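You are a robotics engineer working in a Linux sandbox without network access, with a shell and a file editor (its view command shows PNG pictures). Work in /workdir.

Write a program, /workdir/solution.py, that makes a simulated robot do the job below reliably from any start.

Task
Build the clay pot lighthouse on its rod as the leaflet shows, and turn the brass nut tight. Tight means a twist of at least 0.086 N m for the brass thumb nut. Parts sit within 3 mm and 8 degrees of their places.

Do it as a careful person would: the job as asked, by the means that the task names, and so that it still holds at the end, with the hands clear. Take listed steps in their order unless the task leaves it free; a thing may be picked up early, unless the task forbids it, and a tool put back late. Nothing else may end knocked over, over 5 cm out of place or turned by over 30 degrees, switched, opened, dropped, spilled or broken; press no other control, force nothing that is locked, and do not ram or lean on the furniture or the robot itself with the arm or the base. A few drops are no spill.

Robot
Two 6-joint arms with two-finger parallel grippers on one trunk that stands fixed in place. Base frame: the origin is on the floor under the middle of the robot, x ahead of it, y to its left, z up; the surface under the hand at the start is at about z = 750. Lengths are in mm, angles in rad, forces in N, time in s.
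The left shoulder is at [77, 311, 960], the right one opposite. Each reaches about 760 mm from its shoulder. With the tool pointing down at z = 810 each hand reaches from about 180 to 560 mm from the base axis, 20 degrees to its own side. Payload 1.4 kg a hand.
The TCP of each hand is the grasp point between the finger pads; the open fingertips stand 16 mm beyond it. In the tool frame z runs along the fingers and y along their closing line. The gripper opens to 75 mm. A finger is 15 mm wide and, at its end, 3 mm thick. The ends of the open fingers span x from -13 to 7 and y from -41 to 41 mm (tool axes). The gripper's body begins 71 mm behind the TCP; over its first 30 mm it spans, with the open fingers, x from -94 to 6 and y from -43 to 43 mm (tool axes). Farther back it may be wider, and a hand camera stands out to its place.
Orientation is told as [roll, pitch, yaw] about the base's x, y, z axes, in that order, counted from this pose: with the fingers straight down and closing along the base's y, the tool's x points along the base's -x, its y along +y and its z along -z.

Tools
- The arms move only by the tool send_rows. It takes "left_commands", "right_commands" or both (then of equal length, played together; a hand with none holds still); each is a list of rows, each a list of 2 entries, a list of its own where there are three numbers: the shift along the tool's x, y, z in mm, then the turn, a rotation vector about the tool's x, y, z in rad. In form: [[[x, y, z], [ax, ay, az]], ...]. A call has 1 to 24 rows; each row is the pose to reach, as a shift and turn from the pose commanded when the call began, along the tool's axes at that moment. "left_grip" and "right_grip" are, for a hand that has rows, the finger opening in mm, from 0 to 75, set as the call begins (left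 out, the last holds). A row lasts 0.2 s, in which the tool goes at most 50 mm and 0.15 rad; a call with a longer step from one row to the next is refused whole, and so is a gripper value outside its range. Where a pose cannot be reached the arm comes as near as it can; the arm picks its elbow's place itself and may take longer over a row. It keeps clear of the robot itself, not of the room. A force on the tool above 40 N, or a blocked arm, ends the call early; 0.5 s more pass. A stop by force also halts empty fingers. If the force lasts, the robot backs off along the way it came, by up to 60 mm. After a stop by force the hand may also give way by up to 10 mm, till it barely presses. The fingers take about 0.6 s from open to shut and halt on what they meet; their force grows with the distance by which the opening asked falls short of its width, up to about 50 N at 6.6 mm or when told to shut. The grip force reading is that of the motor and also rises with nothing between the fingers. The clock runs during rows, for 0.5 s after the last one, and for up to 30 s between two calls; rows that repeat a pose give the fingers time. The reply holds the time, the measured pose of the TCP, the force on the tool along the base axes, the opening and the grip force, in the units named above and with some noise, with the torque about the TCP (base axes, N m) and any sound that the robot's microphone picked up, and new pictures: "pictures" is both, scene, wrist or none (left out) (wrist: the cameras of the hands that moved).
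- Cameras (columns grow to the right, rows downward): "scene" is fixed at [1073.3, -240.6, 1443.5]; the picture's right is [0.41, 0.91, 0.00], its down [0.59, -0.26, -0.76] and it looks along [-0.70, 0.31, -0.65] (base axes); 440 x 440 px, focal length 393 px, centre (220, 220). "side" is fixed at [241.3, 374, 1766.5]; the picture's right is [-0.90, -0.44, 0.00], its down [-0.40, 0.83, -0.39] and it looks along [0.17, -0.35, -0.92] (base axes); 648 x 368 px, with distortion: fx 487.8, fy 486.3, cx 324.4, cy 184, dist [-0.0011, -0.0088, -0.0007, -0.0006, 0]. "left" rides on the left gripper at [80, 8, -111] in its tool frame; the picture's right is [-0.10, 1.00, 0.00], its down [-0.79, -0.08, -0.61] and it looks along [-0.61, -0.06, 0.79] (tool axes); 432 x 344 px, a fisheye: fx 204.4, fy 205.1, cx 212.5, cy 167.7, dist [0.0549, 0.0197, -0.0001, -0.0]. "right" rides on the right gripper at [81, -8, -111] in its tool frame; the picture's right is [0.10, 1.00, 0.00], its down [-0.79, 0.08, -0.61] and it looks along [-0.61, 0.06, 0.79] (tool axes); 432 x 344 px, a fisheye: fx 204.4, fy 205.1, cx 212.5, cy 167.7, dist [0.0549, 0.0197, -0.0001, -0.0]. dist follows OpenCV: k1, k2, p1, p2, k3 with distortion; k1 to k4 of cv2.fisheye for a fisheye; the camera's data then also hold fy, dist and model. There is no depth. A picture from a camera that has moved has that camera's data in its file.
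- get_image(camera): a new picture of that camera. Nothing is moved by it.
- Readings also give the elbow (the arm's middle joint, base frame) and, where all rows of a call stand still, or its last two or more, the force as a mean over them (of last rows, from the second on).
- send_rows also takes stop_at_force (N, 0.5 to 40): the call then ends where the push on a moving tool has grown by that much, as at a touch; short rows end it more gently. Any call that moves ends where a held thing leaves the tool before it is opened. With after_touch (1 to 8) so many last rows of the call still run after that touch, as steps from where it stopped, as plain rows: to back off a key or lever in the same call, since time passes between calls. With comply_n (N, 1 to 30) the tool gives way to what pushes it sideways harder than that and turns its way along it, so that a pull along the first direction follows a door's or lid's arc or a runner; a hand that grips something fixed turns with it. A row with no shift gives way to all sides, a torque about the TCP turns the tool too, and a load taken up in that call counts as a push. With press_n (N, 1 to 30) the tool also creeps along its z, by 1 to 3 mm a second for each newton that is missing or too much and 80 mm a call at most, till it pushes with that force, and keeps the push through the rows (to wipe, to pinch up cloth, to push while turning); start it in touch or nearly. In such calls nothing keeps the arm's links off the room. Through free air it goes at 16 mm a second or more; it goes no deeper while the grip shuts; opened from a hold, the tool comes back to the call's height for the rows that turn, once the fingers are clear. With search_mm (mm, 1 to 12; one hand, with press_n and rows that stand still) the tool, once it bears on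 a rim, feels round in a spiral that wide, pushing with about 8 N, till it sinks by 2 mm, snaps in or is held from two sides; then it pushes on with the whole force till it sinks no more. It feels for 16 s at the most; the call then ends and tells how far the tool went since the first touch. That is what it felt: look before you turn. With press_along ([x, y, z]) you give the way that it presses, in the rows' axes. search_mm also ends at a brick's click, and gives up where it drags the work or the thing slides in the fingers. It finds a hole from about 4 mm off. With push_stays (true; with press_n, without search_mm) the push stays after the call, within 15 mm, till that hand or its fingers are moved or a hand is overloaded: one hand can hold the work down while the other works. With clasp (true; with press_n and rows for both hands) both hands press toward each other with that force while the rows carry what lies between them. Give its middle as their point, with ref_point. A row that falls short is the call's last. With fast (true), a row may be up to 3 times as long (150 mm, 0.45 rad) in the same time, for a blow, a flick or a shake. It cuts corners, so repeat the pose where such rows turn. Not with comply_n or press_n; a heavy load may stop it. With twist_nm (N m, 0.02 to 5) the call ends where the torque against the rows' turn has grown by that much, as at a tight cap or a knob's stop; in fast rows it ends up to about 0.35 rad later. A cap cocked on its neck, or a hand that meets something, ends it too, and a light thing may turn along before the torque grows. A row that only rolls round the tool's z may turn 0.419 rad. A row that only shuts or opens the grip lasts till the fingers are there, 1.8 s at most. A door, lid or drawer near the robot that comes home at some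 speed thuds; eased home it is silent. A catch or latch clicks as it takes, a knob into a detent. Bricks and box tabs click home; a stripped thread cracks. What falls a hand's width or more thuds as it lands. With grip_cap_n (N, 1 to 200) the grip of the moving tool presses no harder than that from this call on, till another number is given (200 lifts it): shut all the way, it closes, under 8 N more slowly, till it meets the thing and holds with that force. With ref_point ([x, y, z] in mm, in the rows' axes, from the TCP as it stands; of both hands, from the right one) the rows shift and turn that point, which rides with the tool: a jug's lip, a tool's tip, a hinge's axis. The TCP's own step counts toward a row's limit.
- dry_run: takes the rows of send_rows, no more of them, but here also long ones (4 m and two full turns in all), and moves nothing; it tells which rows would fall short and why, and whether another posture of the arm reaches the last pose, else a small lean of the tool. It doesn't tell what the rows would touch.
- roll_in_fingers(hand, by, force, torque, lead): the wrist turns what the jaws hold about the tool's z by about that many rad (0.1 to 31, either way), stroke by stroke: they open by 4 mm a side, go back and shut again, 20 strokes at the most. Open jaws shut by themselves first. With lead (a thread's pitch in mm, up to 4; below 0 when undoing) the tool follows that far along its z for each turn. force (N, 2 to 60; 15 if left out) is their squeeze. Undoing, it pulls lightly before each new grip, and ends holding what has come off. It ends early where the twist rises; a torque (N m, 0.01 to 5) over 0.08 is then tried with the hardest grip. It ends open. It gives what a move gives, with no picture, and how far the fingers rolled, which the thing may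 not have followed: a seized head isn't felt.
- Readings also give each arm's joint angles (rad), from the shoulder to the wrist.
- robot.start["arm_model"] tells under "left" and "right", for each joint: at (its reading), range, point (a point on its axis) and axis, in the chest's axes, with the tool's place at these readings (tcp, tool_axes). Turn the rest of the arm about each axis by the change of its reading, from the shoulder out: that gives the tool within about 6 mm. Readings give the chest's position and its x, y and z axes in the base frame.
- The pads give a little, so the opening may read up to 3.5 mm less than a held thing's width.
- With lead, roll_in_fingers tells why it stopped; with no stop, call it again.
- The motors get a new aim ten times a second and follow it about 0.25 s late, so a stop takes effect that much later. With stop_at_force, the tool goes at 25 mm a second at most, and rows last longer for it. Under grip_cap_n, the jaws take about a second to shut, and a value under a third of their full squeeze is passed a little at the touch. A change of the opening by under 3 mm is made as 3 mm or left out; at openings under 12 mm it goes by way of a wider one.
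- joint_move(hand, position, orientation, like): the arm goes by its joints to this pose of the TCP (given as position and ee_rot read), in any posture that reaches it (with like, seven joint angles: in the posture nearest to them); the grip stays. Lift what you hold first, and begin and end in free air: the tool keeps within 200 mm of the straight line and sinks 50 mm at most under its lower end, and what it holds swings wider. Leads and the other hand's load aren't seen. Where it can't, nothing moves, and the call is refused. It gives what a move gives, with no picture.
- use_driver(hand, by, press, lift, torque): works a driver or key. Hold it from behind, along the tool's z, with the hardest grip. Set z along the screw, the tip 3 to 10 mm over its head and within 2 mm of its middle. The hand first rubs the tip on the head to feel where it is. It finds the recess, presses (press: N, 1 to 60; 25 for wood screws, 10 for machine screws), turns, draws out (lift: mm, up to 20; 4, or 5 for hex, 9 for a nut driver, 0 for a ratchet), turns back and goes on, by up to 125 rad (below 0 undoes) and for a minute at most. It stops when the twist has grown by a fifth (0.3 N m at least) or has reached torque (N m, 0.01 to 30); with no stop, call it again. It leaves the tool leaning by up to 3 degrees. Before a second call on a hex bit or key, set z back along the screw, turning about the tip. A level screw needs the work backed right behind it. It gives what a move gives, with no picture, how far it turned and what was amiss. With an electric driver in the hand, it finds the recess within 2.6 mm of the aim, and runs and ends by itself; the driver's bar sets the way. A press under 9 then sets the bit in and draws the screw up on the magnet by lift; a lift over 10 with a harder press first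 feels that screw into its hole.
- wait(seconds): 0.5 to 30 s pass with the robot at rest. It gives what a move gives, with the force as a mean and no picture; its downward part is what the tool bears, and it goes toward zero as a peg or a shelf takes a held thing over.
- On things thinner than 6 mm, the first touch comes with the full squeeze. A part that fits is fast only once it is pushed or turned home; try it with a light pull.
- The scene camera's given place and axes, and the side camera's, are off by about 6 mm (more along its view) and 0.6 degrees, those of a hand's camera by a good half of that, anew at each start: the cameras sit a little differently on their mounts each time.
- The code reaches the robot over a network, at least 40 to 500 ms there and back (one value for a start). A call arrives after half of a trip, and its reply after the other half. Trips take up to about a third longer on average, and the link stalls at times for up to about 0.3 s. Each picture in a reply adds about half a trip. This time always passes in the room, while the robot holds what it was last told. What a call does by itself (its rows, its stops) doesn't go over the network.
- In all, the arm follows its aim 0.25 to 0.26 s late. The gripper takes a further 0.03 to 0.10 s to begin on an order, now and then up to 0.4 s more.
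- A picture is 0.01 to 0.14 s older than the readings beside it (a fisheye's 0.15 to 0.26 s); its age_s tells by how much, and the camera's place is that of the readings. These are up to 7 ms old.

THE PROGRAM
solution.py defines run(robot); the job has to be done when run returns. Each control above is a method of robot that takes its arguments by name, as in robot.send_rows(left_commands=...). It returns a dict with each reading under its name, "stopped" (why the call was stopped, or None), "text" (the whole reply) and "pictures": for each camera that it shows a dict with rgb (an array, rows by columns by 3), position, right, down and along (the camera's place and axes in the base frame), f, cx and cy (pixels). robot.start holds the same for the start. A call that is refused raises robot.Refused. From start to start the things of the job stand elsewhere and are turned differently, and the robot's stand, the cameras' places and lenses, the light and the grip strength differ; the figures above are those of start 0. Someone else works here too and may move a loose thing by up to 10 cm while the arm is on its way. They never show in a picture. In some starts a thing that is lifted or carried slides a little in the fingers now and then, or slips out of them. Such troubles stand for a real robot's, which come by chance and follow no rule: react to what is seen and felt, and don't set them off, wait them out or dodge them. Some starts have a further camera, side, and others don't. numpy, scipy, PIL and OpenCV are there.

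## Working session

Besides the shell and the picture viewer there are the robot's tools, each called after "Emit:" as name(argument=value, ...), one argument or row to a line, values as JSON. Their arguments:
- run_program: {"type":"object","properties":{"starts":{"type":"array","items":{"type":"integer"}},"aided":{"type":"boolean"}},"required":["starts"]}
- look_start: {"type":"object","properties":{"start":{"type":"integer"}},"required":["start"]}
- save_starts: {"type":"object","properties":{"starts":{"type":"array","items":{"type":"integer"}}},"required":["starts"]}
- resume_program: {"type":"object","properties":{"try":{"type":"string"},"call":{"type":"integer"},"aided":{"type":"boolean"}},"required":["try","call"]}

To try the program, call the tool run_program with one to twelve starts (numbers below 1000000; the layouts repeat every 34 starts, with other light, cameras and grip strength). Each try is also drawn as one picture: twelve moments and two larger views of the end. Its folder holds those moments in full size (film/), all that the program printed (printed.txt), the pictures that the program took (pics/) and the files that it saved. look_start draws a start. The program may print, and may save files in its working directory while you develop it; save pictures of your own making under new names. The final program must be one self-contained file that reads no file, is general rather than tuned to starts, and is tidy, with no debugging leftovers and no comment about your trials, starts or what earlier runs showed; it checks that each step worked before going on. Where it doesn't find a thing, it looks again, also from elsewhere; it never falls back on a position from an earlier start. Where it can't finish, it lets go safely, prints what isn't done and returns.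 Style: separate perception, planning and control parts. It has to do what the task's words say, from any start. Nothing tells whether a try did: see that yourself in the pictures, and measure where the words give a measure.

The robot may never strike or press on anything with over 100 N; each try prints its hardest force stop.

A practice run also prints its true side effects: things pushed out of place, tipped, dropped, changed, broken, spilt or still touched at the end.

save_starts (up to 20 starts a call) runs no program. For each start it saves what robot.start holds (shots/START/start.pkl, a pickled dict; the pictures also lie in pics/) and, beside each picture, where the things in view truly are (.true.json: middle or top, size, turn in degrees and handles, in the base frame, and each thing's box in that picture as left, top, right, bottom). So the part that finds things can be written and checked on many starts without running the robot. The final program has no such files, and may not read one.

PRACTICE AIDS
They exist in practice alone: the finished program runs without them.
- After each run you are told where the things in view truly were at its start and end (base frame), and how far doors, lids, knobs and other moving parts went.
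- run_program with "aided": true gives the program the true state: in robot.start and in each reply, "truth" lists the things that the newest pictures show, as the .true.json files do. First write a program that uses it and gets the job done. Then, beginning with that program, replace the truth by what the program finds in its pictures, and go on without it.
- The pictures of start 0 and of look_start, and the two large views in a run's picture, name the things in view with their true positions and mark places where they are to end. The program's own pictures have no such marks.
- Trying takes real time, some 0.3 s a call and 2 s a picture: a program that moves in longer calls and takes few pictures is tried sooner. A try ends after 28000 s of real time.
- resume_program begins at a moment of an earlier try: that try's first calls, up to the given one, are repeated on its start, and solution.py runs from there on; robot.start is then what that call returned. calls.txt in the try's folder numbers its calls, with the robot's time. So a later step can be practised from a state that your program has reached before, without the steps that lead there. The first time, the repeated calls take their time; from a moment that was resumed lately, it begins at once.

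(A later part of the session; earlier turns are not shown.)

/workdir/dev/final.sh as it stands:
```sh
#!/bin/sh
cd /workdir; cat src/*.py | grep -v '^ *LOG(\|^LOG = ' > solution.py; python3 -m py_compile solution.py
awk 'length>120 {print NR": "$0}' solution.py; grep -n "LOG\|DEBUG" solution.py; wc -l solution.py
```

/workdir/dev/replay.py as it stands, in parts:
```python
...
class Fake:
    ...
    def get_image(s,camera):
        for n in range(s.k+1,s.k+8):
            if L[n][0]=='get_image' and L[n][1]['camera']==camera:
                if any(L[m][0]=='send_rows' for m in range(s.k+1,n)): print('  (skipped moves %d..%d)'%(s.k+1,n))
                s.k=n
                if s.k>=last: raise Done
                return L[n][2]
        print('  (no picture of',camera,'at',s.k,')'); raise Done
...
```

View /workdir/runs/048_start276/film.png

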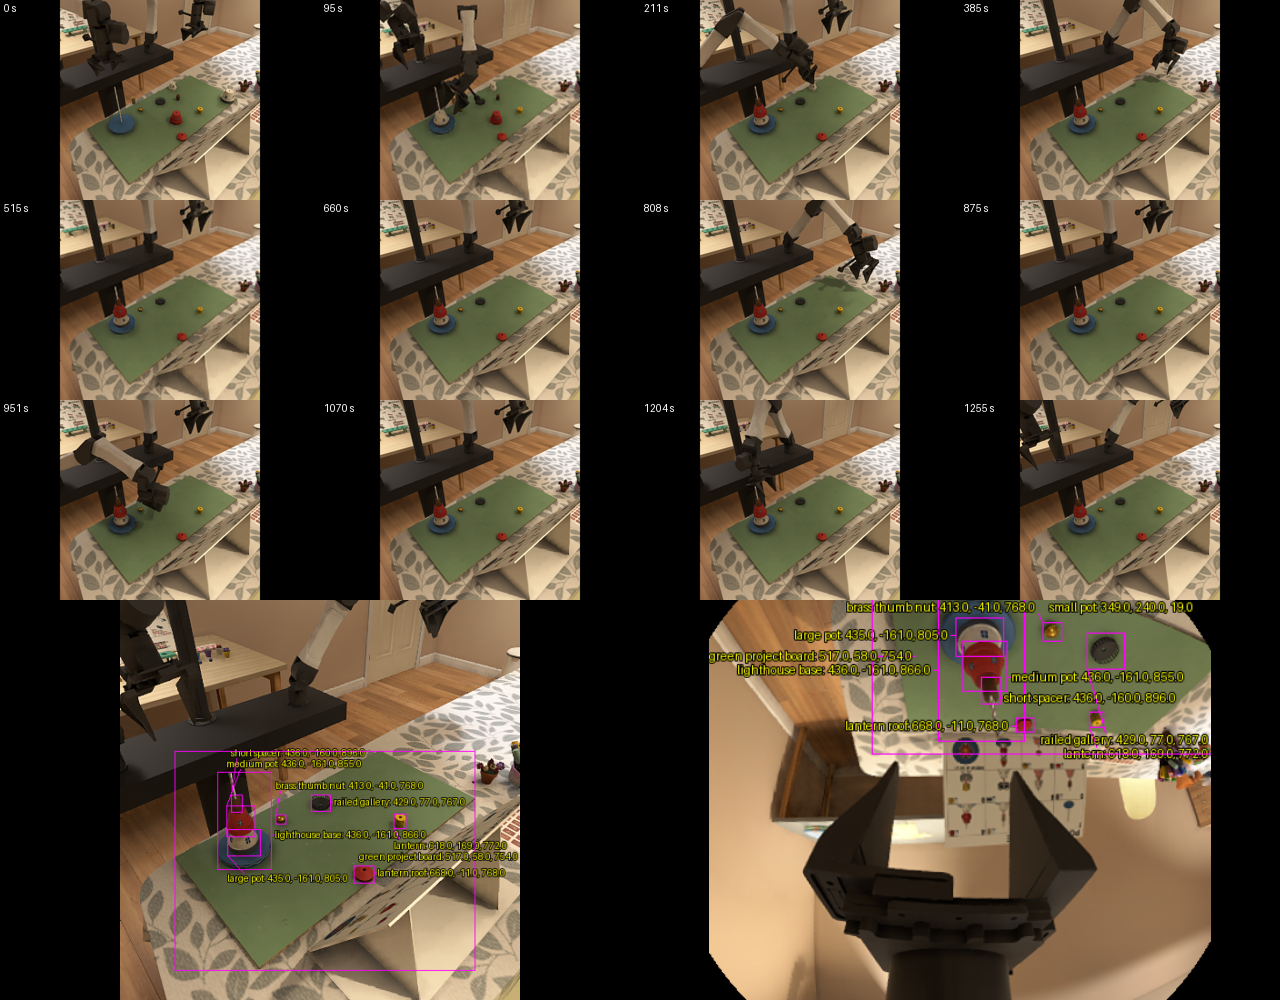

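```bash
cd /workdir; ls runs/048_start276 runs/048_start276/film; ls runs/048_start276/pics | wc -l; ls runs/048_start276/pics | tr '\n' ' ' | sed 's/[0-9]*_[a-z]*.json//g' | cut -c1-4000; sed -n 175,410p src/8_build.py
```

```text
runs/048_start276:
calls.txt
film
film.png
pics
printed.txt
solution.py

runs/048_start276/film:
00_0s.png
01_95s.png
02_211s.png
03_385s.png
04_515s.png
05_660s.png
06_808s.png
07_875s.png
08_951s.png
09_1070s.png
10_1204s.png
11_1255s.png
666
 000_left.png  000_right.png  000_scene.png  000_side.png  003_scene.png  004_side.png  008_left.png  010_left.png  012_left.png  015_left.png  017_left.png  021_right.png  023_right.png  025_right.png  028_right.png  030_right.png  032_scene.png  033_side.png  036_scene.png  037_left.png  039_left.png  053_left.png  054_right.png  063_left.png  064_right.png  074_left.png  075_right.png  084_left.png  085_right.png  088_scene.png  089_left.png  091_left.png  102_left.png  103_right.png  107_left.png  108_right.png  113_left.png  114_right.png  122_left.png  123_right.png  127_scene.png  128_right.png  130_right.png  139_right.png  141_left.png  145_right.png  146_left.png  153_right.png  154_left.png  160_right.png  161_left.png  165_scene.png  166_right.png  168_right.png  177_right.png  178_left.png  180_right.png  181_left.png  184_right.png  185_left.png  192_right.png  193_left.png  197_scene.png  198_right.png  200_right.png  210_scene.png  211_side.png  212_left.png  213_right.png  216_left.png  220_right.png  222_scene.png  223_side.png  225_left.png  227_left.png  230_left.png  232_left.png  234_left.png  237_right.png  240_right.png  242_right.png  244_right.png  246_right.png  248_scene.png  249_side.png  251_scene.png  252_left.png  253_scene.png  254_side.png  255_left.png  256_right.png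  258_left.png  262_right.png  264_scene.png  265_side.png  267_left.png  269_left.png  271_left.png  273_left.png  276_left.png  279_right.png  281_right.png  283_right.png  285_right.png  288_right.png  290_scene.png  291_side.png  293_scene.png  294_left.png  296_scene.png  297_left.png  298_scene.png  299_side.png  300_left.png  301_right.png  303_left.png  306_right.png  308_scene.png  309_side.png  311_left.png  313_left.png  315_left.png  317_left.png  320_left.png  323_right.png  325_right.png  327_right.png  329_right.png  331_right.png  333_scene.png  334_side.png  336_scene.png  337_left.png  338_scene.png  339_side.png  340_left.png  341_right.png  343_left.png  346_right.png  348_scene.png  349_side.png  351_left.png  353_left.png  355_left.png  357_left.png  359_left.png  363_right.png  365_right.png  367_right.png  369_right.png  371_right.png  373_scene.png  374_side.png  376_left.png  378_left.png  380_left.png  382_left.png  384_left.png  388_right.png  390_right.png  392_right.png  394_right.png  396_right.png  398_scene.png  399_side.png  401_scene.png  402_left.png  403_scene.png  404_side.png  405_left.png  406_right.png  408_left.png  411_right.png  413_scene.png  414_side.png  416_left.png  418_left.png  420_left.png  422_left.png  424_left.png  427_right.png  429_right.png  431_right.png  434_right.png  436_right.png  438_scene.png  439_side.png  441_left.png  443_left.png  445_left.png  447_left.png  449_left.png  452_right.png  455_right.png  457_right.png  459_right.png  461_right.png  463_scene.png  464_side.png  466_scene.png  467_left.png  469_scene.png  470_left.png  471_scene.png  472_side.png  473_left.png  474_right.png  477_left.png  480_right.png  482_scene.png  483_side.png  485_left.png  487_left.png  489_left.png  491_left.png  493_left.png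  496_right.png  498_right.png  500_right.png  502_right.png  504_right.png  507_scene.png  508_side.png  510_scene.png  511_left.png  512_scene.png  513_side.png  514_left.png  515_right.png  517_left.png  520_right.png  522_scene.png  523_side.png  525_left.png  527_left.png  529_left.png  531_left.png  533_left.png  536_right.png  538_right.png  540_right.png  542_right.png  545_right.png  547_scene.png  548_side.png  550_left.png  552_left.png  554_left.png  556_left.png  558_left.png  561_right.png  563_right.png  565_right.png  568_right.png  570_right.png  572_scene.png  573_side.png  575_scene.png  576_left.png  579_scene.png  580_right.png  581_scene.png  582_side.png  583_left.png  584_right.png  587_left.png  590_right.png  592_scene.png  593_side.png  595_left.png  597_left.png  599_left.png  601_left.png  603_left.png  606_right.png  608_right
    def __init__(self, scout):
        self.scout, self.eyes, self.world, self.pilot = scout, scout.eyes, scout.world, scout.pilot
        self.arms, self.planner = self.pilot.arms, self.pilot.planner

    def choose(self, part):
        """A grasp of the part or, where there is none, of a neighbour that is in the way."""
        grasp = self.planner.fetch(part) or self.planner.make_way(part)
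        if grasp is None:
            self.scout.inspect(part)
            raise DeadEnd(f"no hand can take the {part.name} where it is")
        LOG(f"grasp {grasp.part.name} {grasp.hand} lean {np.degrees(np.arccos(-grasp.hold[2, 2])):.0f} cost {grasp.cost:.1f} open {grasp.opening:.0f} relay {grasp.set_down is not None} at {grasp.tool[:3, 3].round()} z {grasp.tool[:3, 2].round(1)}")
        return grasp

    def pick(self, part):
        """Lift the part or its neighbour; gives the grasp, or None if things were not as planned."""
        if part.name in self.eyes.tumbled and not self.scout.overview and not self._is_at_rod(part):
            self.scout.inspect(part)
            return None
        grasp = self.choose(part)
        try:
            if not self._approach(grasp):
                return None
            self._take(grasp)
        except Trouble:
            self.planner.failed.append(grasp)
            raise
        self.planner.failed.clear()
        return grasp

    def _approach(self, grasp):
        """Bring the hand over the part and see whether it stands as planned."""
        world, part, hand, hover = self.world, grasp.part, grasp.hand, hover_over(grasp.tool)
        self.pilot.make_room(hand, np.array([grasp.tool, hover]))
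        self.pilot.travel(hand, [hover, shift(z=35) @ hover], opening=grasp.opening)
        views = self.scout.look("scene", hand, first=[part.name])
        if not self.eyes.confirm(part.name, views[1], views[:1] + self.scout.overview):
            last = world.middle(part)
            world.forget(part.name)
            self.planner.failed.append(grasp)
            self.scout.find(part.name, near=last)
            return False
        if self.eyes.astray() and self.eyes.search(self.eyes.astray(), views, SURE_MERIT):
            return False
        change = difference(grasp.on(world.pose(part.name)).tool, grasp.tool)
        return length(change[:3]) < 9 and length(change[3:]) < 9 * DEG

    def _close_round(self, grasp):
        """Come down round the part and close, gently at first; gives its pose in the hand."""
        world, arms, name, hand = self.world, self.arms, grasp.part.name, grasp.hand

        def error():
            return difference(grasp.on(world.pose(name)).tool, world.pose(hand))[:3]

        arms.line(hand, shift(z=6) @ grasp.on(world.pose(name)).tool, pace=14)
        (view,) = self.scout.look(hand, first=[name])
        if self.eyes.misses[name]:
            world.loosen(name, spread((5, 5, 0), 0))
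            self.eyes.fit_body(view, name)
        LOG("at grasp", error().round(1), name in view.seen)
        if length(error() + (0, 0, 6)) > 11:
            raise Trouble(f"the {name} is not between the fingers")
        arms.settle(hand, error, 1.2, 1.2)
        if arms.fell_short and length(error()) > 4:
            raise Trouble(f"the {hand} hand does not get round the {name}")
        held = inverse(world.pose(hand)) @ grasp.on(world.pose(name)).pose
        for squeeze in (GENTLE_SQUEEZE, FULL_SQUEEZE):
            arms.grip(hand, 0, squeeze)
            LOG("width", world.opening[hand], "error", error().round(1))
            if abs(world.opening[hand] - grasp.width) > 3.5 + 0.08 * grasp.width:
                raise Trouble(f"the fingers did not close on the {name} as they should")
        return squared_up(grasp.part, held)

    def _take(self, grasp):
        world, arms, part, hand = self.world, self.arms, grasp.part, grasp.hand
        try:
            held = self._close_round(grasp)
        except Trouble:
            world.loosen(part.name, spread((6, 6, 0), 0))
            self.eyes.tumbled.add(part.name)
            self.scout.overview = []
            arms.line(hand, hover_over(world.pose(hand)), pace=20, opening=grasp.opening, wait=True)
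            raise
        world.put(part.name, world.pose(hand) @ held, spread((1.2, 0.6, 1.2), (1.5, 2, 1.5)), hand)
        self._lift(hand, part, LIFT)
        self.check_hold(hand, part)

    def _is_at_rod(self, part):
        return length(self.world.middle(part)[:2] - self.world.pose(BASE)[:2, 3]) < 30

    def _lift(self, hand, part, rise):
        """Raise a held part so far, and off the rod if it is on it."""
        if self._is_at_rod(part):
            rise = BOARD_TOP + rod_heights(part)[0] - self.world.pose(part.name)[2, 3]
        if rise > 3:
            self.arms.line(hand, shift(z=rise) @ self.world.pose(hand), pace=16)

    def check_hold(self, hand, part):
        if self.world.opening[hand] < EMPTY:
            raise Trouble(f"the {part.name} has slipped out of the fingers")

    def see_held(self, hand, part, cameras):
        """Measure how the part sits in the fingers, where it may have slid; gives the bodies seen."""
        self.check_hold(hand, part)
        self.world.loosen(part.name, spread((1.5, 0.3, 1.5), (1, 3, 1)))
        first = [part.name] + [below.name for below in self.world.parts_on(BASE) if below.seat > ROD_TOP - 60]
        views = self.scout.look(*cameras, first=first)
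        if part.name in views[0].seen:
            return seen_in(views)
        for wider in (1, 2):
            self.world.loosen(part.name, wider * spread((4, 0.7, 4), (2, 8, 2)))
            if self.eyes.fit_body(views[0], part.name):
                LOG("slid in the fingers")
                return self.scout.sight(*cameras, first=first)
        raise Trouble(f"the {part.name} is not to be seen in the fingers")

    def set_down(self, grasp):
        """Leave the held part on the board as planned."""
        world, arms, part, hand = self.world, self.arms, grasp.part, grasp.hand
        tool = grasp.set_down @ grasp.hold
        self.pilot.make_room(hand, np.array([tool, hover_over(tool)]))
        self.pilot.travel(hand, [shift(z=LIFT) @ tool, shift(z=LIFT + 30) @ tool])
        with suppress(Trouble):
            self.see_held(hand, part, [hand])
        self.check_hold(hand, part)
        tool, left = self.planner.landing(part, grasp.set_down, hand)
        LOG("set down", part.name, left[:3, 2:].T.round(1), difference(tool, grasp.set_down @ grasp.hold).round(2))
        arms.line(hand, shift(z=2) @ tool, pace=14)
        arms.settle(hand, lambda: tool[:3, 3] - world.pose(hand)[:3, 3], 3, 1)
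        left = shift(*(world.pose(hand)[:2, 3] - tool[:2, 3])) @ left
        arms.grip(hand, grasp.opening)
        world.put(part.name, left, spread((4, 4, 0.4), (3, 3, 8) if left[2, 2] < 0.9 else 0.2))
        self.eyes.tumbled.add(part.name)
        self.scout.overview = []
        arms.line(hand, hover_over(world.pose(hand)), pace=20)

    def empty_hands(self):
        """Put down what a hand still holds after a failed step, or look for it if it has fallen."""
        world, arms = self.world, self.arms
        for hand, part in [(hand, part) for hand in HANDS for part in world.parts_on(hand)]:
            arms.grip(hand, 0)
            width = world.opening[hand]
            if width < EMPTY:
                at_rod, below = self._is_at_rod(part), np.r_[world.pose(hand)[:2, 3], BOARD_TOP]
                self.eyes.lose(part.name)
                world.loosen(BASE, spread((4, 4, 0), 0))
                arms.grip(hand, FULL_OPENING)
                arms.line(hand, (backed_off if at_rod else hover_over)(world.pose(hand)), pace=22)
                self.scout.find(part.name, near=below)
                continue
            self._lift(hand, part, BOARD_TOP + LIFT - world.middle(part)[2] + part.shape.extent)
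            pose = world.pose(part.name)
            hold = inverse(pose) @ world.pose(hand)
            aside = self.planner.put_aside(Grasp(part, hand, pose, hold, width, open_width(width), 0))
            if aside is None:
                raise Trouble(f"there is no place to leave the {part.name}")
            self.set_down(aside)


class Stacker:
    """Puts held parts on the rod."""

    def __init__(self, picker):
        self.picker, self.scout, self.world, self.pilot = picker, picker.scout, picker.world, picker.pilot
        self.arms, self.planner = picker.arms, picker.planner

    def bore_error(self, part, height):
        """The shift that brings the part's hole onto the rod's axis, with its foot at this height."""
        bore = place(self.world.pose(part.name), np.array([0, 0, part.bore]))[0]
        return np.r_[self.world.pose(BASE)[:2, 3], BOARD_TOP + height + part.bore] - bore

    def move_to(self, hand, part, height, pace):
        """Raise or lower the held part till its foot is at this height."""
        self.arms.line(hand, shift(z=self.bore_error(part, height)[2]) @ self.world.pose(hand), pace=pace)

    def bring_over_rod(self, hand, part):
        """Carry the part over the rod and see both from two sides; gives the hand's heading there."""
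        world, planner = self.world, self.planner
        for _ in range(5):
            hold = planner.hold_of(hand, part)
            spin, short, cost = planner.mount_spin(hand, part, hold)
            if not np.isfinite(cost):
                raise Trouble(f"the {part.name} cannot go on the rod as it is held")
            busy = planner.mount_poses(part, spin, hold, short)
            self.pilot.make_room(hand, busy)
            self.pilot.travel(hand, busy[:1])
            self.pilot.post_observer(hand, busy)
            world.loosen(BASE, spread((1, 1, 0), 0))
            seen = self.picker.see_held(hand, part, (hand, OTHER[hand]))
            LOG("over rod", self.bore_error(part, rod_heights(part)[0]).round(1), "hold", to_vector(planner.hold_of(hand, part) @ inverse(hold)).round(2), sorted(n[:5] for n in seen))
            if self.scout.check_base(seen):
                poses = planner.mount_poses(part, spin, planner.hold_of(hand, part), short)
                in_reach = joint_room(world.solve(hand, poses[1:])).min() > 0.02
                if in_reach and travel(difference(poses[0], world.pose(hand))) < 60:
                    return spin
        raise Trouble(f"the {part.name} does not come to stand over the rod")

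    def align(self, hand, part, spin, offset=np.zeros(3)):
        """Hold the part's hole just over the rod's tip."""
        entry = rod_heights(part)[1]

        def error():
            return self.bore_error(part, entry) + offset

        tool = self.planner.on_rod(entry + 4, spin, self.planner.hold_of(hand, part))
        self.arms.line(hand, shift(*offset) @ tool, pace=14)
        for _ in range(4):
            self.arms.settle(hand, error, 0.6, 2.0)
            seen = self.picker.see_held(hand, part, (hand, OTHER[hand]))
            LOG("align", error().round(1), "sd", np.sqrt(np.diag(self.world.doubt(part.name, BASE)))[:3].round(2), [n in seen for n in (part.name, BASE)], "tilt", np.degrees(self.world.pose(part.name)[:2, 2]).round(1))
            if not self.scout.check_base(seen):
                raise Trouble("the base has moved")
            if length(error()[:2]) < 1.6:
                break
        self.arms.settle(hand, error, 0.5, 2.5)

    def thread(self, hand, part, spin):
        """Lower the part till the rod is through its hole."""
        entry = rod_heights(part)[1]
        for back, aside in ((0.3, 0), (0, 0), (2, 0), (-2, 0), (0, 2), (0, -2)):
            self.align(hand, part, spin, turn(Z, spin)[:3, :3] @ (-back, aside, 0))
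            self.move_to(hand, part, entry - 17, pace=5)
            self.picker.check_hold(hand, part)
            self.world.loosen(BASE, spread((1.5, 1.5, 0), 0))
            LOG("past", self.bore_error(part, entry - 5)[2].round(1), self.arms.reply[hand + "_force"])
            if self.bore_error(part, entry - 5)[2] > 3:
                # The part may have given way in the fingers, so the pictures have to agree.
                self.picker.see_held(hand, part, (hand, OTHER[hand]))
                miss = self.bore_error(part, entry - 5)
                LOG("seen past", miss.round(1))
                if miss[2] > 4 and length(miss[:2]) < 4.5:
                    return
            self.move_to(hand, part, entry + 3, pace=8)
            self.world.loosen(BASE, spread((5, 5, 0), 0))
            self.scout.look(*self.scout.fixed_cameras, first=[BASE])
        raise Trouble(f"the rod does not find the hole of the {part.name}")
```

```bash
cd /workdir; sed -n 194,226p runs/048_start276/calls.txt | tr '\n' ';'; python3 - <<'E'
import cv2,numpy as np
d='runs/048_start276/pics/'
ims=[]
for n in ['197_scene','198_right','200_right','210_scene','211_side','212_left','213_right','222_scene']:
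    im=cv2.imread(d+n+'.png'); h,w=im.shape[:2]; k=min(480/w,400/h); im=cv2.resize(im,None,fx=k,fy=k,interpolation=cv2.INTER_CUBIC)
    c=np.zeros((400,480,3),np.uint8); c[:im.shape[0],:im.shape[1]]=im; cv2.putText(c,n,(5,15),0,0.5,(0,255,255),1); ims.append(c)
cv2.imwrite('/tmp/a.png',np.vstack([np.hstack(ims[:4]),np.hstack(ims[4:])]))
E
```

```text
194 247.5 s send_rows;195 247.6 s get_image;196 247.7 s get_image;197 256.5 s send_rows;198 256.6 s get_image;199 258.7 s send_rows;200 258.8 s get_image;201 261.1 s send_rows;202 261.2 s get_image;203 263.7 s send_rows;204 263.8 s get_image;205 266.5 s send_rows;206 266.6 s get_image;207 269.1 s send_rows;208 274.1 s send_rows;209 274.2 s get_image;210 276.5 s send_rows;211 276.6 s get_image;212 278.5 s send_rows;213 278.6 s get_image;214 282.8 s send_rows;215 282.8 s get_image;216 286.1 s send_rows;217 286.2 s get_image;218 288.9 s send_rows;219 289.0 s get_image;220 289.1 s get_image;221 301.3 s send_rows;222 301.4 s get_image;223 301.6 s get_image;224 302.6 s get_image;225 302.8 s get_image;226 302.9 s get_image;
```

View /tmp/a.png

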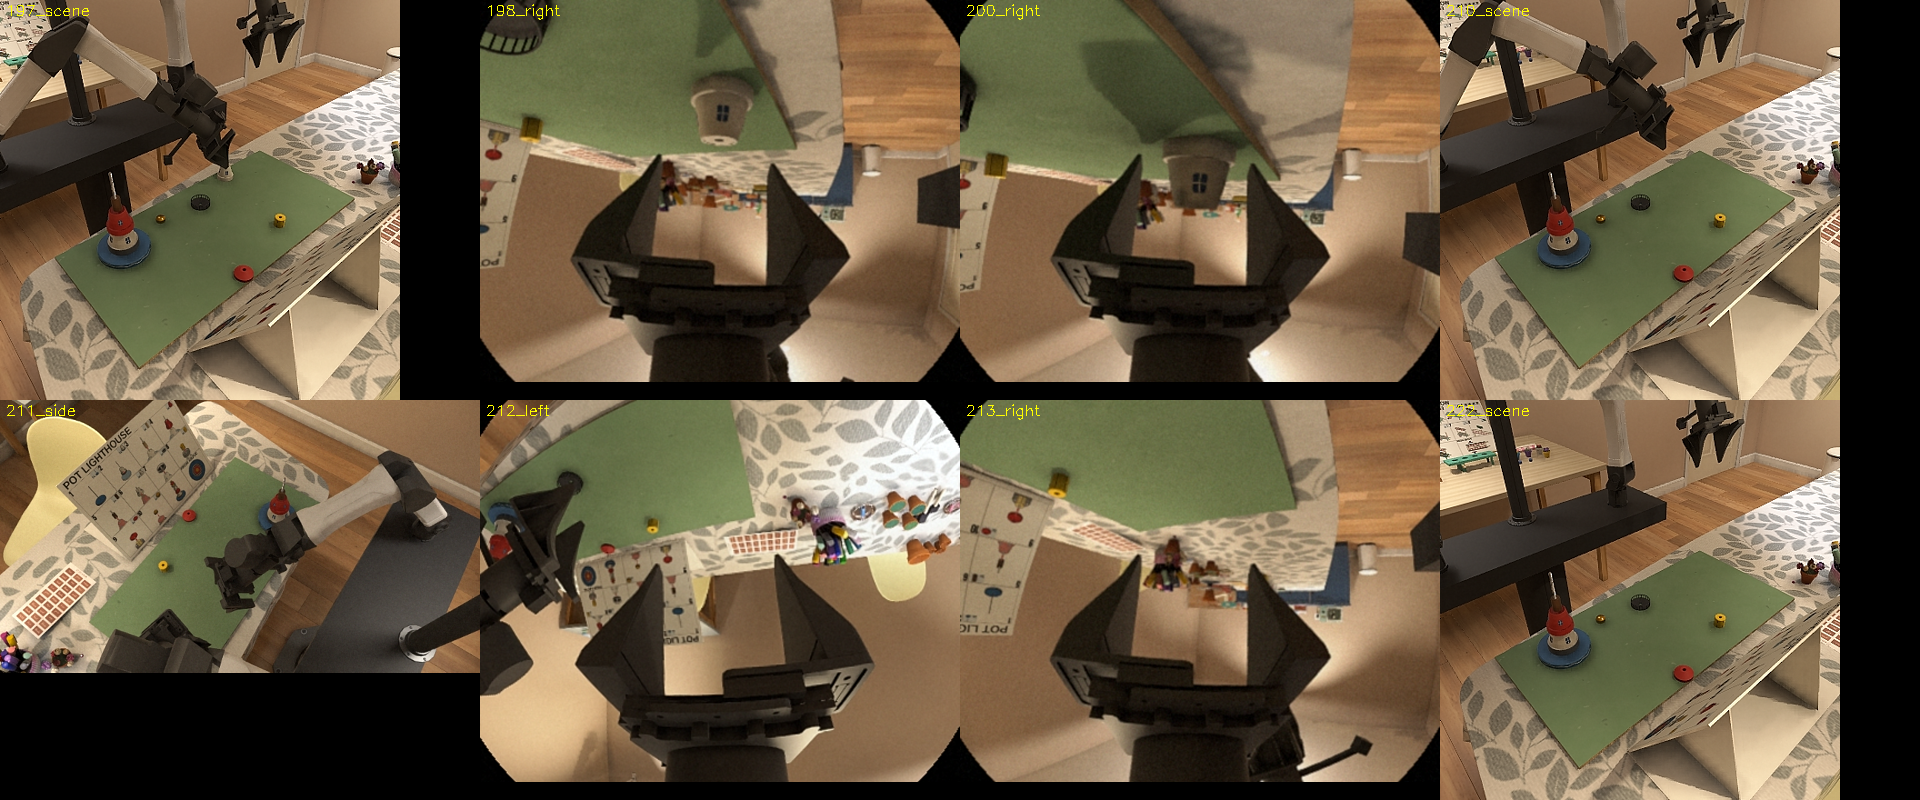

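```bash
cd /workdir; sed -n 150,196p runs/048_start276/calls.txt | tr '\n' ';'; echo; head -3 runs/048_start276/calls.txt; cat runs/048_start276/pics/200_right.json; echo; grep -l "TROUBLE.*slipped\|left the tool" runs/04[0-6]_*/trace.txt | wc -l; ls runs/04[0-6]_*/trace.txt | wc -l;  grep -h "TROUBLE" runs/03[5-9]_*/trace.txt runs/04[0-6]_*/trace.txt | sed 's/^[0-9/]* //' | cut -c1-110 | sort | uniq -c | sort -rn
```

```text
150 183.7 s send_rows;151 185.1 s send_rows;152 188.3 s send_rows;153 191.8 s send_rows;154 191.9 s get_image;155 192.1 s get_image;156 193.3 s send_rows;157 193.4 s get_image;158 193.6 s get_image;159 194.6 s send_rows;160 196.2 s send_rows;161 196.3 s get_image;162 196.4 s get_image;163 197.9 s send_rows;164 199.1 s send_rows;165 200.3 s send_rows;166 201.3 s send_rows;167 202.7 s send_rows;168 202.8 s get_image;169 203.0 s get_image;170 207.1 s send_rows;171 211.3 s send_rows;172 211.4 s get_image;173 211.6 s get_image;174 213.4 s send_rows;175 213.5 s get_image;176 214.4 s send_rows;177 217.2 s send_rows;178 218.6 s send_rows;179 220.0 s send_rows;180 220.9 s send_rows;181 221.7 s send_rows;182 222.9 s send_rows;183 224.3 s send_rows;184 224.4 s get_image;185 224.6 s get_image;186 224.8 s get_image;187 224.9 s get_image;188 233.1 s send_rows;189 236.1 s send_rows;190 236.2 s get_image;191 239.3 s send_rows;192 243.3 s send_rows;193 243.4 s get_image;194 247.5 s send_rows;195 247.6 s get_image;196 247.7 s get_image;
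1 1.4 s send_rows
2 2.8 s send_rows
3 2.9 s get_image
{"position": [311.3, 99.4, 799.1], "right": [-0.882, 0.4709, -0.0166], "down": [0.0032, 0.0411, 0.9991], "along": [0.4711, 0.8813, -0.0377], "f": 204.4, "cx": 212.5, "cy": 167.7, "fy": 205.1, "dist": [0.0549, 0.0197, -0.0001, -0.0], "model": "fisheye", "age_s": 0.173}
10
56
     44 TROUBLE there is no clear way for the left arm
     20 TROUBLE there is no clear way for the right arm
      5 TROUBLE no hand can take the brass thumb nut where it is
      4 TROUBLE the fingers did not close on the brass thumb nut as they should
      3 TROUBLE the right arm stopped: stopped in row 4 (right hand): the held thing left the tool; the commanded pose
      3 TROUBLE the right arm fell short
      3 TROUBLE the nut does not come onto the rod's tip
      3 TROUBLE the left arm stopped: stopped in row 10 (left hand): the held thing left the tool; the commanded pose 
      3 TROUBLE the fingers did not close on the railed gallery as they should
      3 TROUBLE the fingers did not close on the lantern roof as they should
      2 TROUBLE the rod does not find the hole of the medium pot
      2 TROUBLE the right hand does not get round the small pot
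      2 TROUBLE the left arm stopped: stopped in row 7 (left hand): the held thing left the tool; the commanded pose i
      2 TROUBLE the left arm stopped: stopped in row 4 (left hand): the held thing left the tool; the commanded pose i
      2 TROUBLE the left arm fell short
      2 TROUBLE injected
      2 TROUBLE a pose is out of the right arm's reach
      1 TROUBLE the small pot is not to be found
      1 TROUBLE the right arm stopped: stopped in row 5 (right hand): the held thing left the tool; the commanded pose
      1 TROUBLE the long spacer is not between the fingers
      1 TROUBLE the long spacer cannot go on the rod as it is held
      1 TROUBLE the left arm stopped: stopped in row 8 (left hand): the held thing left the tool; the commanded pose i
      1 TROUBLE the left arm stopped: stopped in row 6 (left hand): the held thing left the tool; the commanded pose i
      1 TROUBLE the left arm stopped: stopped in row 5 (left hand): the held thing left the tool; the commanded pose i
      1 TROUBLE the left arm stopped: stopped in row 19 (left hand): the held thing left the tool; the commanded pose 
      1 TROUBLE the left arm stopped: stopped in row 14 (left hand): the held thing left the tool; the commanded pose 
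      1 TROUBLE the lantern cannot go on the rod as it is held
      1 TROUBLE the brass thumb nut is not to be seen on the rod
      1 TROUBLE the base has moved
```

```bash
cd /workdir; cat > solution.py <<'E'
def run(robot):
    print(robot.start["text"][:900])
    for c in ("scene","right"): robot.get_image(camera=c)
E
```

```text
(no output)
```

Emit:
resume_program(
  try="runs/048_start276",
  call=179,
)

```text
start 276: the program ran to its end; ended at 220 s after 2 calls; force stops 0; side effects: none; picture: runs/049_start276/film.png
truly, at the start (base frame, mm): lighthouse base middle [436.0, -163.0, 866.0], turned 58.0 degrees; large pot middle [652.0, 359.0, 789.0], turned 96.0 degrees; long spacer middle [333.0, -26.0, 770.0], turned -166.0 degrees; medium pot middle [580.0, 42.0, 784.0], turned -22.0 degrees; short spacer middle [476.0, 163.0, 775.0], turned 8.0 degrees; small pot middle [381.0, 215.0, 779.0], turned -30.0 degrees; railed gallery middle [429.0, 77.0, 767.0], turned -76.0 degrees; lantern middle [618.0, 169.0, 772.0], turned -17.0 degrees; lantern roof middle [668.0, -11.0, 768.0], turned -153.0 degrees; brass thumb nut middle [413.0, -41.0, 768.0], turned -76.0 degrees; green project board middle [517.0, 58.0, 754.0], turned -90.0 degrees; statice sprig middle [641.0, 499.0, 793.0], turned 180.0 degrees; small cotton boll middle [637.0, 509.0, 788.0], turned 180.0 degrees; seed head middle [656.0, 496.0, 794.0], turned 180.0 degrees; bunny tail middle [654.0, 523.0, 799.0], turned 180.0 degrees; cotton boll middle [648.0, 537.0, 791.0], turned 180.0 degrees
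truly, at the end (base frame, mm): lighthouse base middle [436.0, -161.0, 866.0], turned 57.0 degrees; large pot middle [435.0, -161.0, 805.0], turned -2.0 degrees; long spacer middle [436.0, -160.0, 855.0], turned 156.0 degrees; medium pot middle [436.0, -161.0, 855.0], turned -21.0 degrees; short spacer middle [436.0, -160.0, 896.0], turned 1.0 degrees; small pot middle [381.0, 215.0, 820.0], turned -30.0 degrees; railed gallery middle [429.0, 77.0, 767.0], turned -76.0 degrees; lantern middle [618.0, 169.0, 772.0], turned -17.0 degrees; lantern roof middle [668.0, -11.0, 768.0], turned -153.0 degrees; brass thumb nut middle [413.0, -41.0, 768.0], turned -76.0 degrees; green project board middle [517.0, 58.0, 754.0], turned -90.0 degrees; statice sprig middle [641.0, 499.0, 793.0], turned 180.0 degrees; small cotton boll middle [637.0, 509.0, 788.0], turned 180.0 degrees; seed head middle [656.0, 496.0, 794.0], turned 180.0 degrees; straw flower middle [670.0, 504.0, 799.0], turned 180.0 degrees; dried flower pot middle [663.0, 512.0, 770.0], turned 180.0 degrees
time: 220.0
left_position: [361.6, 382.0, 1060.4]
left_ee_rot: [-0.014, -0.539, -0.131]
left_force: [-0.6, 0.4, -0.1]
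left_moment: [0.05, 0.02, 0.03]
left_gripper_width: 74.7
left_finger_force: 0.1
left_joint angles: [-0.342, -0.101, 0.0, 1.637, 1.122, 1.321, -0.414]
left_elbow: [54.2, 297.9, 1223.2]
right_position: [376.8, 220.9, 829.4]
right_ee_rot: [0.091, -0.866, 0.946]
right_force: [-0.4, -0.1, -0.8]
right_moment: [-0.03, -0.03, 0.01]
right_gripper_width: 43.8
right_finger_force: 56.8
right_joint angles: [1.011, 0.897, 0.0, 1.351, 0.024, 1.529, 0.04]
right_elbow: [179.9, -107.9, 1125.1]
right joints allow a turn about the tool's z of: [1.92, -2.094]
chest position: [0.0, -0.0, 959.8]
chest axes: [[1.0, 0.0, 0.0], [0.0, 1.0, 0.0], [0.0, 0.0, 1.0]]
```

Emit:
resume_program(
  try="runs/048_start276",
  call=180,
)

```text
start 276: the program ran to its end; ended at 221 s after 2 calls; force stops 0; side effects: tower pot small on the floor; picture: runs/050_start276/film.png
truly, at the start (base frame, mm): lighthouse base middle [436.0, -163.0, 866.0], turned 58.0 degrees; large pot middle [652.0, 359.0, 789.0], turned 96.0 degrees; long spacer middle [333.0, -26.0, 770.0], turned -166.0 degrees; medium pot middle [580.0, 42.0, 784.0], turned -22.0 degrees; short spacer middle [476.0, 163.0, 775.0], turned 8.0 degrees; small pot middle [381.0, 215.0, 779.0], turned -30.0 degrees; railed gallery middle [429.0, 77.0, 767.0], turned -76.0 degrees; lantern middle [618.0, 169.0, 772.0], turned -17.0 degrees; lantern roof middle [668.0, -11.0, 768.0], turned -153.0 degrees; brass thumb nut middle [413.0, -41.0, 768.0], turned -76.0 degrees; green project board middle [517.0, 58.0, 754.0], turned -90.0 degrees; statice sprig middle [641.0, 499.0, 793.0], turned 180.0 degrees; small cotton boll middle [637.0, 509.0, 788.0], turned 180.0 degrees; seed head middle [656.0, 496.0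, 794.0], turned 180.0 degrees; bunny tail middle [654.0, 523.0, 799.0], turned 180.0 degrees; cotton boll middle [648.0, 537.0, 791.0], turned 180.0 degrees
truly, at the end (base frame, mm): lighthouse base middle [436.0, -161.0, 866.0], turned 57.0 degrees; large pot middle [435.0, -161.0, 805.0], turned -2.0 degrees; medium pot middle [436.0, -161.0, 855.0], turned -21.0 degrees; short spacer middle [436.0, -160.0, 896.0], turned 1.0 degrees; small pot middle [166.0, 116.0, 66.0], turned 60.0 degrees; railed gallery middle [429.0, 77.0, 767.0], turned -76.0 degrees; lantern middle [618.0, 169.0, 772.0], turned -17.0 degrees; lantern roof middle [668.0, -11.0, 768.0], turned -153.0 degrees; brass thumb nut middle [413.0, -41.0, 768.0], turned -76.0 degrees; green project board middle [517.0, 58.0, 754.0], turned -90.0 degrees; statice sprig middle [641.0, 499.0, 793.0], turned 180.0 degrees; small cotton boll middle [637.0, 509.0, 788.0], turned 180.0 degrees; seed head middle [656.0, 496.0, 794.0], turned 180.0 degrees; bunny tail middle [654.0, 523.0, 799.0], turned 180.0 degrees; straw flower middle [670.0, 504.0, 799.0], turned 180.0 degrees; cotton boll middle [648.0, 537.0, 791.0], turned 180.0 degrees
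time: 220.9
left_position: [361.6, 382.0, 1060.4]
left_ee_rot: [-0.014, -0.539, -0.131]
left_force: [-0.6, 0.4, -0.1]
left_moment: [0.05, 0.02, 0.03]
left_gripper_width: 74.7
left_finger_force: 0.1
left_joint angles: [-0.34, -0.101, 0.0, 1.637, 1.122, 1.321, -0.414]
left_elbow: [54.2, 297.9, 1223.2]
right_position: [397.8, 191.9, 868.3]
right_ee_rot: [0.092, -0.848, 0.874]
right_force: [0.6, 1.3, -0.3]
right_moment: [-0.02, -0.03, 0.02]
right_gripper_width: 0.0
right_finger_force: 42.1
right_joint angles: [0.956, 0.792, 0.0, 1.367, 0.133, 1.539, 0.054]
right_elbow: [179.9, -129.9, 1145.1]
right joints allow a turn about the tool's z of: [1.92, -2.094]
chest position: [0.0, -0.0, 959.8]
chest axes: [[1.0, 0.0, 0.0], [0.0, 1.0, 0.0], [0.0, 0.0, 1.0]]
stopped in row 2 (right hand): the held thing left the tool; the commanded pose is now the measured one
```

```bash
cd /workdir; sh dev/final.sh; cmp solution.py dev/vers/final_048.py && echo same
```

```text
2485 solution.py
same
```

Emit:
run_program(
  starts=[278,279,280,281,282,283],
)

```text
start 278: the program ran to its end; ended at 725 s after 506 calls; force stops 0; side effects: none; picture: runs/051_start278/film.png
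truly, at the start (base frame, mm): lighthouse base middle [381.0, -268.0, 866.0], turned -33.0 degrees; large pot middle [600.0, 113.0, 788.0], turned 136.0 degrees; long spacer middle [670.0, -3.0, 779.0], turned 129.0 degrees; medium pot middle [305.0, -118.0, 784.0], turned -28.0 degrees; short spacer middle [172.0, -478.0, 766.0], turned -120.0 degrees; small pot middle [489.0, 140.0, 779.0], turned -59.0 degrees; railed gallery middle [318.0, -373.0, 767.0], turned -143.0 degrees; lantern middle [680.0, -64.0, 772.0], turned -9.0 degrees; lantern roof middle [292.0, 19.0, 766.0], turned 81.0 degrees; brass thumb nut middle [231.0, -395.0, 768.0], turned 134.0 degrees; pot lighthouse leaflet middle [528.0, -400.0, 883.0], turned -134.0 degrees; green project board middle [363.0, -159.0, 754.0], turned -135.0 degrees
truly, at the end (base frame, mm): lighthouse base middle [379.0, -253.0, 866.0], turned -140.0 degrees; large pot middle [379.0, -253.0, 805.0], turned -65.0 degrees; long spacer middle [379.0, -253.0, 855.0], turned 33.0 degrees; medium pot middle [380.0, -253.0, 855.0], turned -154.0 degrees; short spacer middle [379.0, -253.0, 895.0], turned 149.0 degrees; small pot middle [379.0, -253.0, 895.0], turned 171.0 degrees; railed gallery middle [379.0, -253.0, 922.0], turned 161.0 degrees; lantern middle [378.0, -253.0, 932.0], turned -128.0 degrees; lantern roof middle [378.0, -253.0, 954.0], turned 142.0 degrees; brass thumb nut middle [379.0, -253.0, 972.0], turned -50.0 degrees; pot lighthouse leaflet middle [528.0, -400.0, 883.0], turned -134.0 degrees; green project board middle [363.0, -158.0, 754.0], turned -135.0 degrees
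The lighthouse is built and its nut is tight.

start 279: the program ran to its end; ended at 960 s after 508 calls; force stops 0; side effects: none; picture: runs/051_start279/film.png
truly, at the start (base frame, mm): lighthouse base middle [380.0, 175.0, 866.0], turned -78.0 degrees; large pot middle [512.0, 280.0, 789.0], turned -72.0 degrees; long spacer middle [330.0, 31.0, 779.0], turned -73.0 degrees; medium pot middle [578.0, 74.0, 784.0], turned -150.0 degrees; short spacer middle [638.0, -7.0, 775.0], turned -78.0 degrees; small pot middle [399.0, -18.0, 779.0], turned -136.0 degrees; railed gallery middle [364.0, -196.0, 767.0], turned -26.0 degrees; lantern middle [345.0, 352.0, 772.0], turned 138.0 degrees; lantern roof middle [317.0, -102.0, 768.0], turned -148.0 degrees; brass thumb nut middle [537.0, -154.0, 768.0], turned 110.0 degrees; green project board middle [474.0, 36.0, 754.0], turned -89.0 degrees
truly, at the end (base frame, mm): lighthouse base middle [389.0, 177.0, 866.0], turned 142.0 degrees; large pot middle [389.0, 177.0, 805.0], turned 67.0 degrees; medium pot middle [389.0, 177.0, 855.0], turned 92.0 degrees; small pot middle [389.0, 177.0, 895.0], turned 98.0 degrees; railed gallery middle [389.0, 177.0, 922.0], turned 153.0 degrees; lantern middle [389.0, 177.0, 932.0], turned -117.0 degrees; lantern roof middle [389.0, 177.0, 954.0], turned -151.0 degrees; brass thumb nut middle [389.0, 177.0, 972.0], turned 153.0 degrees; statice sprig middle [591.0, 499.0, 793.0], turned 180.0 degrees; bunny tail middle [604.0, 523.0, 799.0], turned 180.0 degrees; straw flower middle [620.0, 504.0, 799.0], turned 180.0 degrees; cotton boll middle [598.0, 537.0, 791.0], turned 180.0 degrees; berry sprig middle [628.0, 515.0, 795.0], turned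 180.0 degrees; grey marker cap middle [643.0, 564.0, 845.0], turned -116.0 degrees; mint marker cap middle [657.0, 548.0, 842.0], turned -126.0 degrees; dried flower pot middle [613.0, 512.0, 770.0], turned 180.0 degrees
The lighthouse is built and its nut is tight.

start 280: the program ran to its end; ended at 761 s after 547 calls; force stops 0; side effects: none; picture: runs/051_start280/film.png
truly, at the start (base frame, mm): lighthouse base middle [464.0, -103.0, 866.0], turned 95.0 degrees; large pot middle [275.0, 124.0, 789.0], turned 104.0 degrees; long spacer middle [406.0, 318.0, 779.0], turned -140.0 degrees; medium pot middle [216.0, -138.0, 784.0], turned -16.0 degrees; short spacer middle [242.0, -72.0, 775.0], turned 10.0 degrees; small pot middle [405.0, 213.0, 779.0], turned -22.0 degrees; railed gallery middle [328.0, -153.0, 767.0], turned -40.0 degrees; lantern middle [213.0, 412.0, 772.0], turned 138.0 degrees; lantern roof middle [444.0, 43.0, 768.0], turned 39.0 degrees; brass thumb nut middle [262.0, 235.0, 768.0], turned -21.0 degrees; statice sprig middle [491.0, 599.0, 793.0], turned 180.0 degrees; small cotton boll middle [487.0, 609.0, 788.0], turned 180.0 degrees; seed head middle [507.0, 596.0, 794.0], turned 180.0 degrees; straw flower middle [521.0, 604.0, 799.0], turned 180.0 degrees; bunny tail middle [504.0, 623.0, 799.0], turned 180.0 degrees; cotton boll middle [498.0, 637.0, 791.0], turned 180.0 degrees
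truly, at the end (base frame, mm): lighthouse base middle [468.0, -99.0, 866.0], turned -11.0 degrees; large pot middle [468.0, -100.0, 805.0], turned -17.0 degrees; medium pot middle [469.0, -99.0, 855.0], turned -73.0 degrees; small pot middle [467.0, -100.0, 895.0], turned -162.0 degrees; railed gallery middle [467.0, -100.0, 922.0], turned -153.0 degrees; lantern middle [467.0, -99.0, 932.0], turned 163.0 degrees; lantern roof middle [468.0, -99.0, 954.0], turned -58.0 degrees; brass thumb nut middle [468.0, -99.0, 972.0], turned 17.0 degrees; statice sprig middle [491.0, 599.0, 793.0], turned 180.0 degrees; seed head middle [507.0, 596.0, 794.0], turned 180.0 degrees; straw flower middle [521.0, 604.0, 799.0], turned 180.0 degrees; small cotton boll middle [487.0, 609.0, 788.0], turned 180.0 degrees; green project board middle [355.0, 155.0, 754.0], turned -88.0 degrees; bunny tail middle [504.0, 623.0, 799.0], turned 180.0 degrees; berry sprig middle [528.0, 615.0, 795.0], turned 180.0 degrees; mint marker cap middle [557.0, 648.0, 842.0], turned -126.0 degrees
The lighthouse is built and its nut is tight.

start 281: the program ran to its end; ended at 773 s after 540 calls; force stops 0; side effects: none; picture: runs/051_start281/film.png
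truly, at the start (base frame, mm): lighthouse base middle [499.0, 66.0, 866.0], turned -105.0 degrees; large pot middle [566.0, 370.0, 789.0], turned 17.0 degrees; long spacer middle [318.0, -89.0, 779.0], turned -114.0 degrees; medium pot middle [555.0, -161.0, 784.0], turned 136.0 degrees; short spacer middle [381.0, 27.0, 775.0], turned 5.0 degrees; small pot middle [359.0, 267.0, 779.0], turned 88.0 degrees; railed gallery middle [559.0, -268.0, 767.0], turned 150.0 degrees; lantern middle [445.0, 417.0, 763.0], turned 1.0 degrees; lantern roof middle [616.0, 155.0, 768.0], turned -107.0 degrees; brass thumb nut middle [334.0, 67.0, 768.0], turned 115.0 degrees; green project board middle [465.0, 40.0, 754.0], turned -90.0 degrees; statice sprig middle [591.0, 499.0, 793.0], turned 180.0 degrees; bunny tail middle [604.0, 523.0, 799.0], turned 180.0 degrees; seed head middle [606.0, 496.0, 794.0], turned 180.0 degrees; cotton boll middle [598.0, 537.0, 791.0], turned 180.0 degrees; straw flower middle [620.0, 504.0, 799.0], turned 180.0 degrees
truly, at the end (base frame, mm): lighthouse base middle [502.0, 73.0, 866.0], turned 92.0 degrees; large pot middle [503.0, 73.0, 805.0], turned 123.0 degrees; long spacer middle [502.0, 73.0, 855.0], turned 52.0 degrees; medium pot middle [503.0, 73.0, 855.0], turned 17.0 degrees; short spacer middle [503.0, 73.0, 895.0], turned -134.0 degrees; small pot middle [503.0, 73.0, 895.0], turned -78.0 degrees; railed gallery middle [503.0, 73.0, 922.0], turned 23.0 degrees; lantern middle [503.0, 73.0, 932.0], turned -51.0 degrees; lantern roof middle [503.0, 73.0, 954.0], turned 34.0 degrees; brass thumb nut middle [502.0, 73.0, 972.0], turned 143.0 degrees; statice sprig middle [591.0, 499.0, 793.0], turned 180.0 degrees; small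 cotton boll middle [587.0, 509.0, 788.0], turned 180.0 degrees; seed head middle [606.0, 496.0, 794.0], turned 180.0 degrees; bunny tail middle [604.0, 523.0, 799.0], turned 180.0 degrees; straw flower middle [620.0, 504.0, 799.0], turned 180.0 degrees; cotton boll middle [598.0, 537.0, 791.0], turned 180.0 degrees
The lighthouse is built and its nut is tight.

start 282: the program ran to its end; ended at 696 s after 509 calls; force stops 0; side effects: none; picture: runs/051_start282/film.png
truly, at the start (base frame, mm): lighthouse base middle [493.0, -25.0, 866.0], turned -172.0 degrees; large pot middle [517.0, 330.0, 789.0], turned 49.0 degrees; long spacer middle [453.0, -160.0, 779.0], turned 93.0 degrees; medium pot middle [528.0, -318.0, 784.0], turned 60.0 degrees; short spacer middle [392.0, -86.0, 775.0], turned 116.0 degrees; small pot middle [350.0, 302.0, 779.0], turned -148.0 degrees; railed gallery middle [437.0, -327.0, 767.0], turned 16.0 degrees; lantern middle [438.0, 307.0, 772.0], turned 4.0 degrees; lantern roof middle [304.0, 69.0, 768.0], turned -68.0 degrees; brass thumb nut middle [371.0, -304.0, 768.0], turned -25.0 degrees; green project board middle [451.0, 24.0, 754.0], turned -87.0 degrees
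truly, at the end (base frame, mm): lighthouse base middle [499.0, -16.0, 866.0], turned 46.0 degrees; large pot middle [500.0, -17.0, 805.0], turned -166.0 degrees; long spacer middle [500.0, -16.0, 855.0], turned -15.0 degrees; medium pot middle [500.0, -16.0, 855.0], turned -47.0 degrees; short spacer middle [499.0, -16.0, 896.0], turned -60.0 degrees; small pot middle [500.0, -15.0, 895.0], turned 59.0 degrees; railed gallery middle [499.0, -15.0, 923.0], turned -69.0 degrees; lantern middle [499.0, -16.0, 933.0], turned 146.0 degrees; lantern roof middle [499.0, -16.0, 955.0], turned 140.0 degrees; brass thumb nut middle [499.0, -16.0, 973.0], turned 158.0 degrees; statice sprig middle [591.0, 449.0, 793.0], turned 180.0 degrees; small cotton boll middle [587.0, 459.0, 788.0], turned 180.0 degrees; seed head middle [606.0, 446.0, 794.0], turned 180.0 degrees; bunny tail middle [604.0, 473.0, 799.0], turned 180.0 degrees; straw flower middle [620.0, 454.0, 799.0], turned 180.0 degrees; grey marker cap middle [643.0, 514.0, 845.0], turned -116.0 degrees
The lighthouse is built and its nut is tight.

start 283: the program ran to its end; ended at 763 s after 501 calls; force stops 0; side effects: none; picture: runs/051_start283/film.png
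truly, at the start (base frame, mm): lighthouse base middle [457.0, 27.0, 866.0], turned 91.0 degrees; large pot middle [270.0, 262.0, 789.0], turned 89.0 degrees; long spacer middle [285.0, 20.0, 779.0], turned -172.0 degrees; medium pot middle [293.0, -58.0, 784.0], turned -43.0 degrees; short spacer middle [235.0, 176.0, 775.0], turned 85.0 degrees; small pot middle [384.0, 181.0, 779.0], turned 152.0 degrees; railed gallery middle [218.0, -222.0, 767.0], turned -16.0 degrees; lantern middle [351.0, 424.0, 763.0], turned 2.0 degrees; lantern roof middle [292.0, 76.0, 768.0], turned 115.0 degrees; brass thumb nut middle [215.0, -135.0, 768.0], turned 1.0 degrees; green project board middle [363.0, 53.0, 754.0], turned -89.0 degrees; pot lighthouse leaflet middle [662.0, 12.0, 883.0], turned -89.0 degrees
truly, at the end (base frame, mm): lighthouse base middle [456.0, 28.0, 866.0], turned -83.0 degrees; large pot middle [456.0, 28.0, 805.0], turned -92.0 degrees; long spacer middle [456.0, 28.0, 855.0], turned -19.0 degrees; medium pot middle [456.0, 28.0, 855.0], turned 150.0 degrees; short spacer middle [456.0, 28.0, 895.0], turned -119.0 degrees; small pot middle [456.0, 28.0, 895.0], turned -106.0 degrees; railed gallery middle [456.0, 28.0, 922.0], turned -140.0 degrees; lantern middle [456.0, 28.0, 932.0], turned -43.0 degrees; lantern roof middle [456.0, 28.0, 954.0], turned -71.0 degrees; brass thumb nut middle [456.0, 28.0, 972.0], turned 117.0 degrees; statice sprig middle [491.0, 499.0, 793.0], turned 180.0 degrees; seed head middle [506.0, 496.0, 794.0], turned 180.0 degrees; straw flower middle [520.0, 504.0, 799.0], turned 180.0 degrees; small cotton boll middle [487.0, 509.0, 788.0], turned 180.0 degrees; bunny tail middle [504.0, 523.0, 799.0], turned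 180.0 degrees; grey marker cap middle [543.0, 564.0, 845.0], turned -116.0 degrees
The lighthouse is built and its nut is tight.
```

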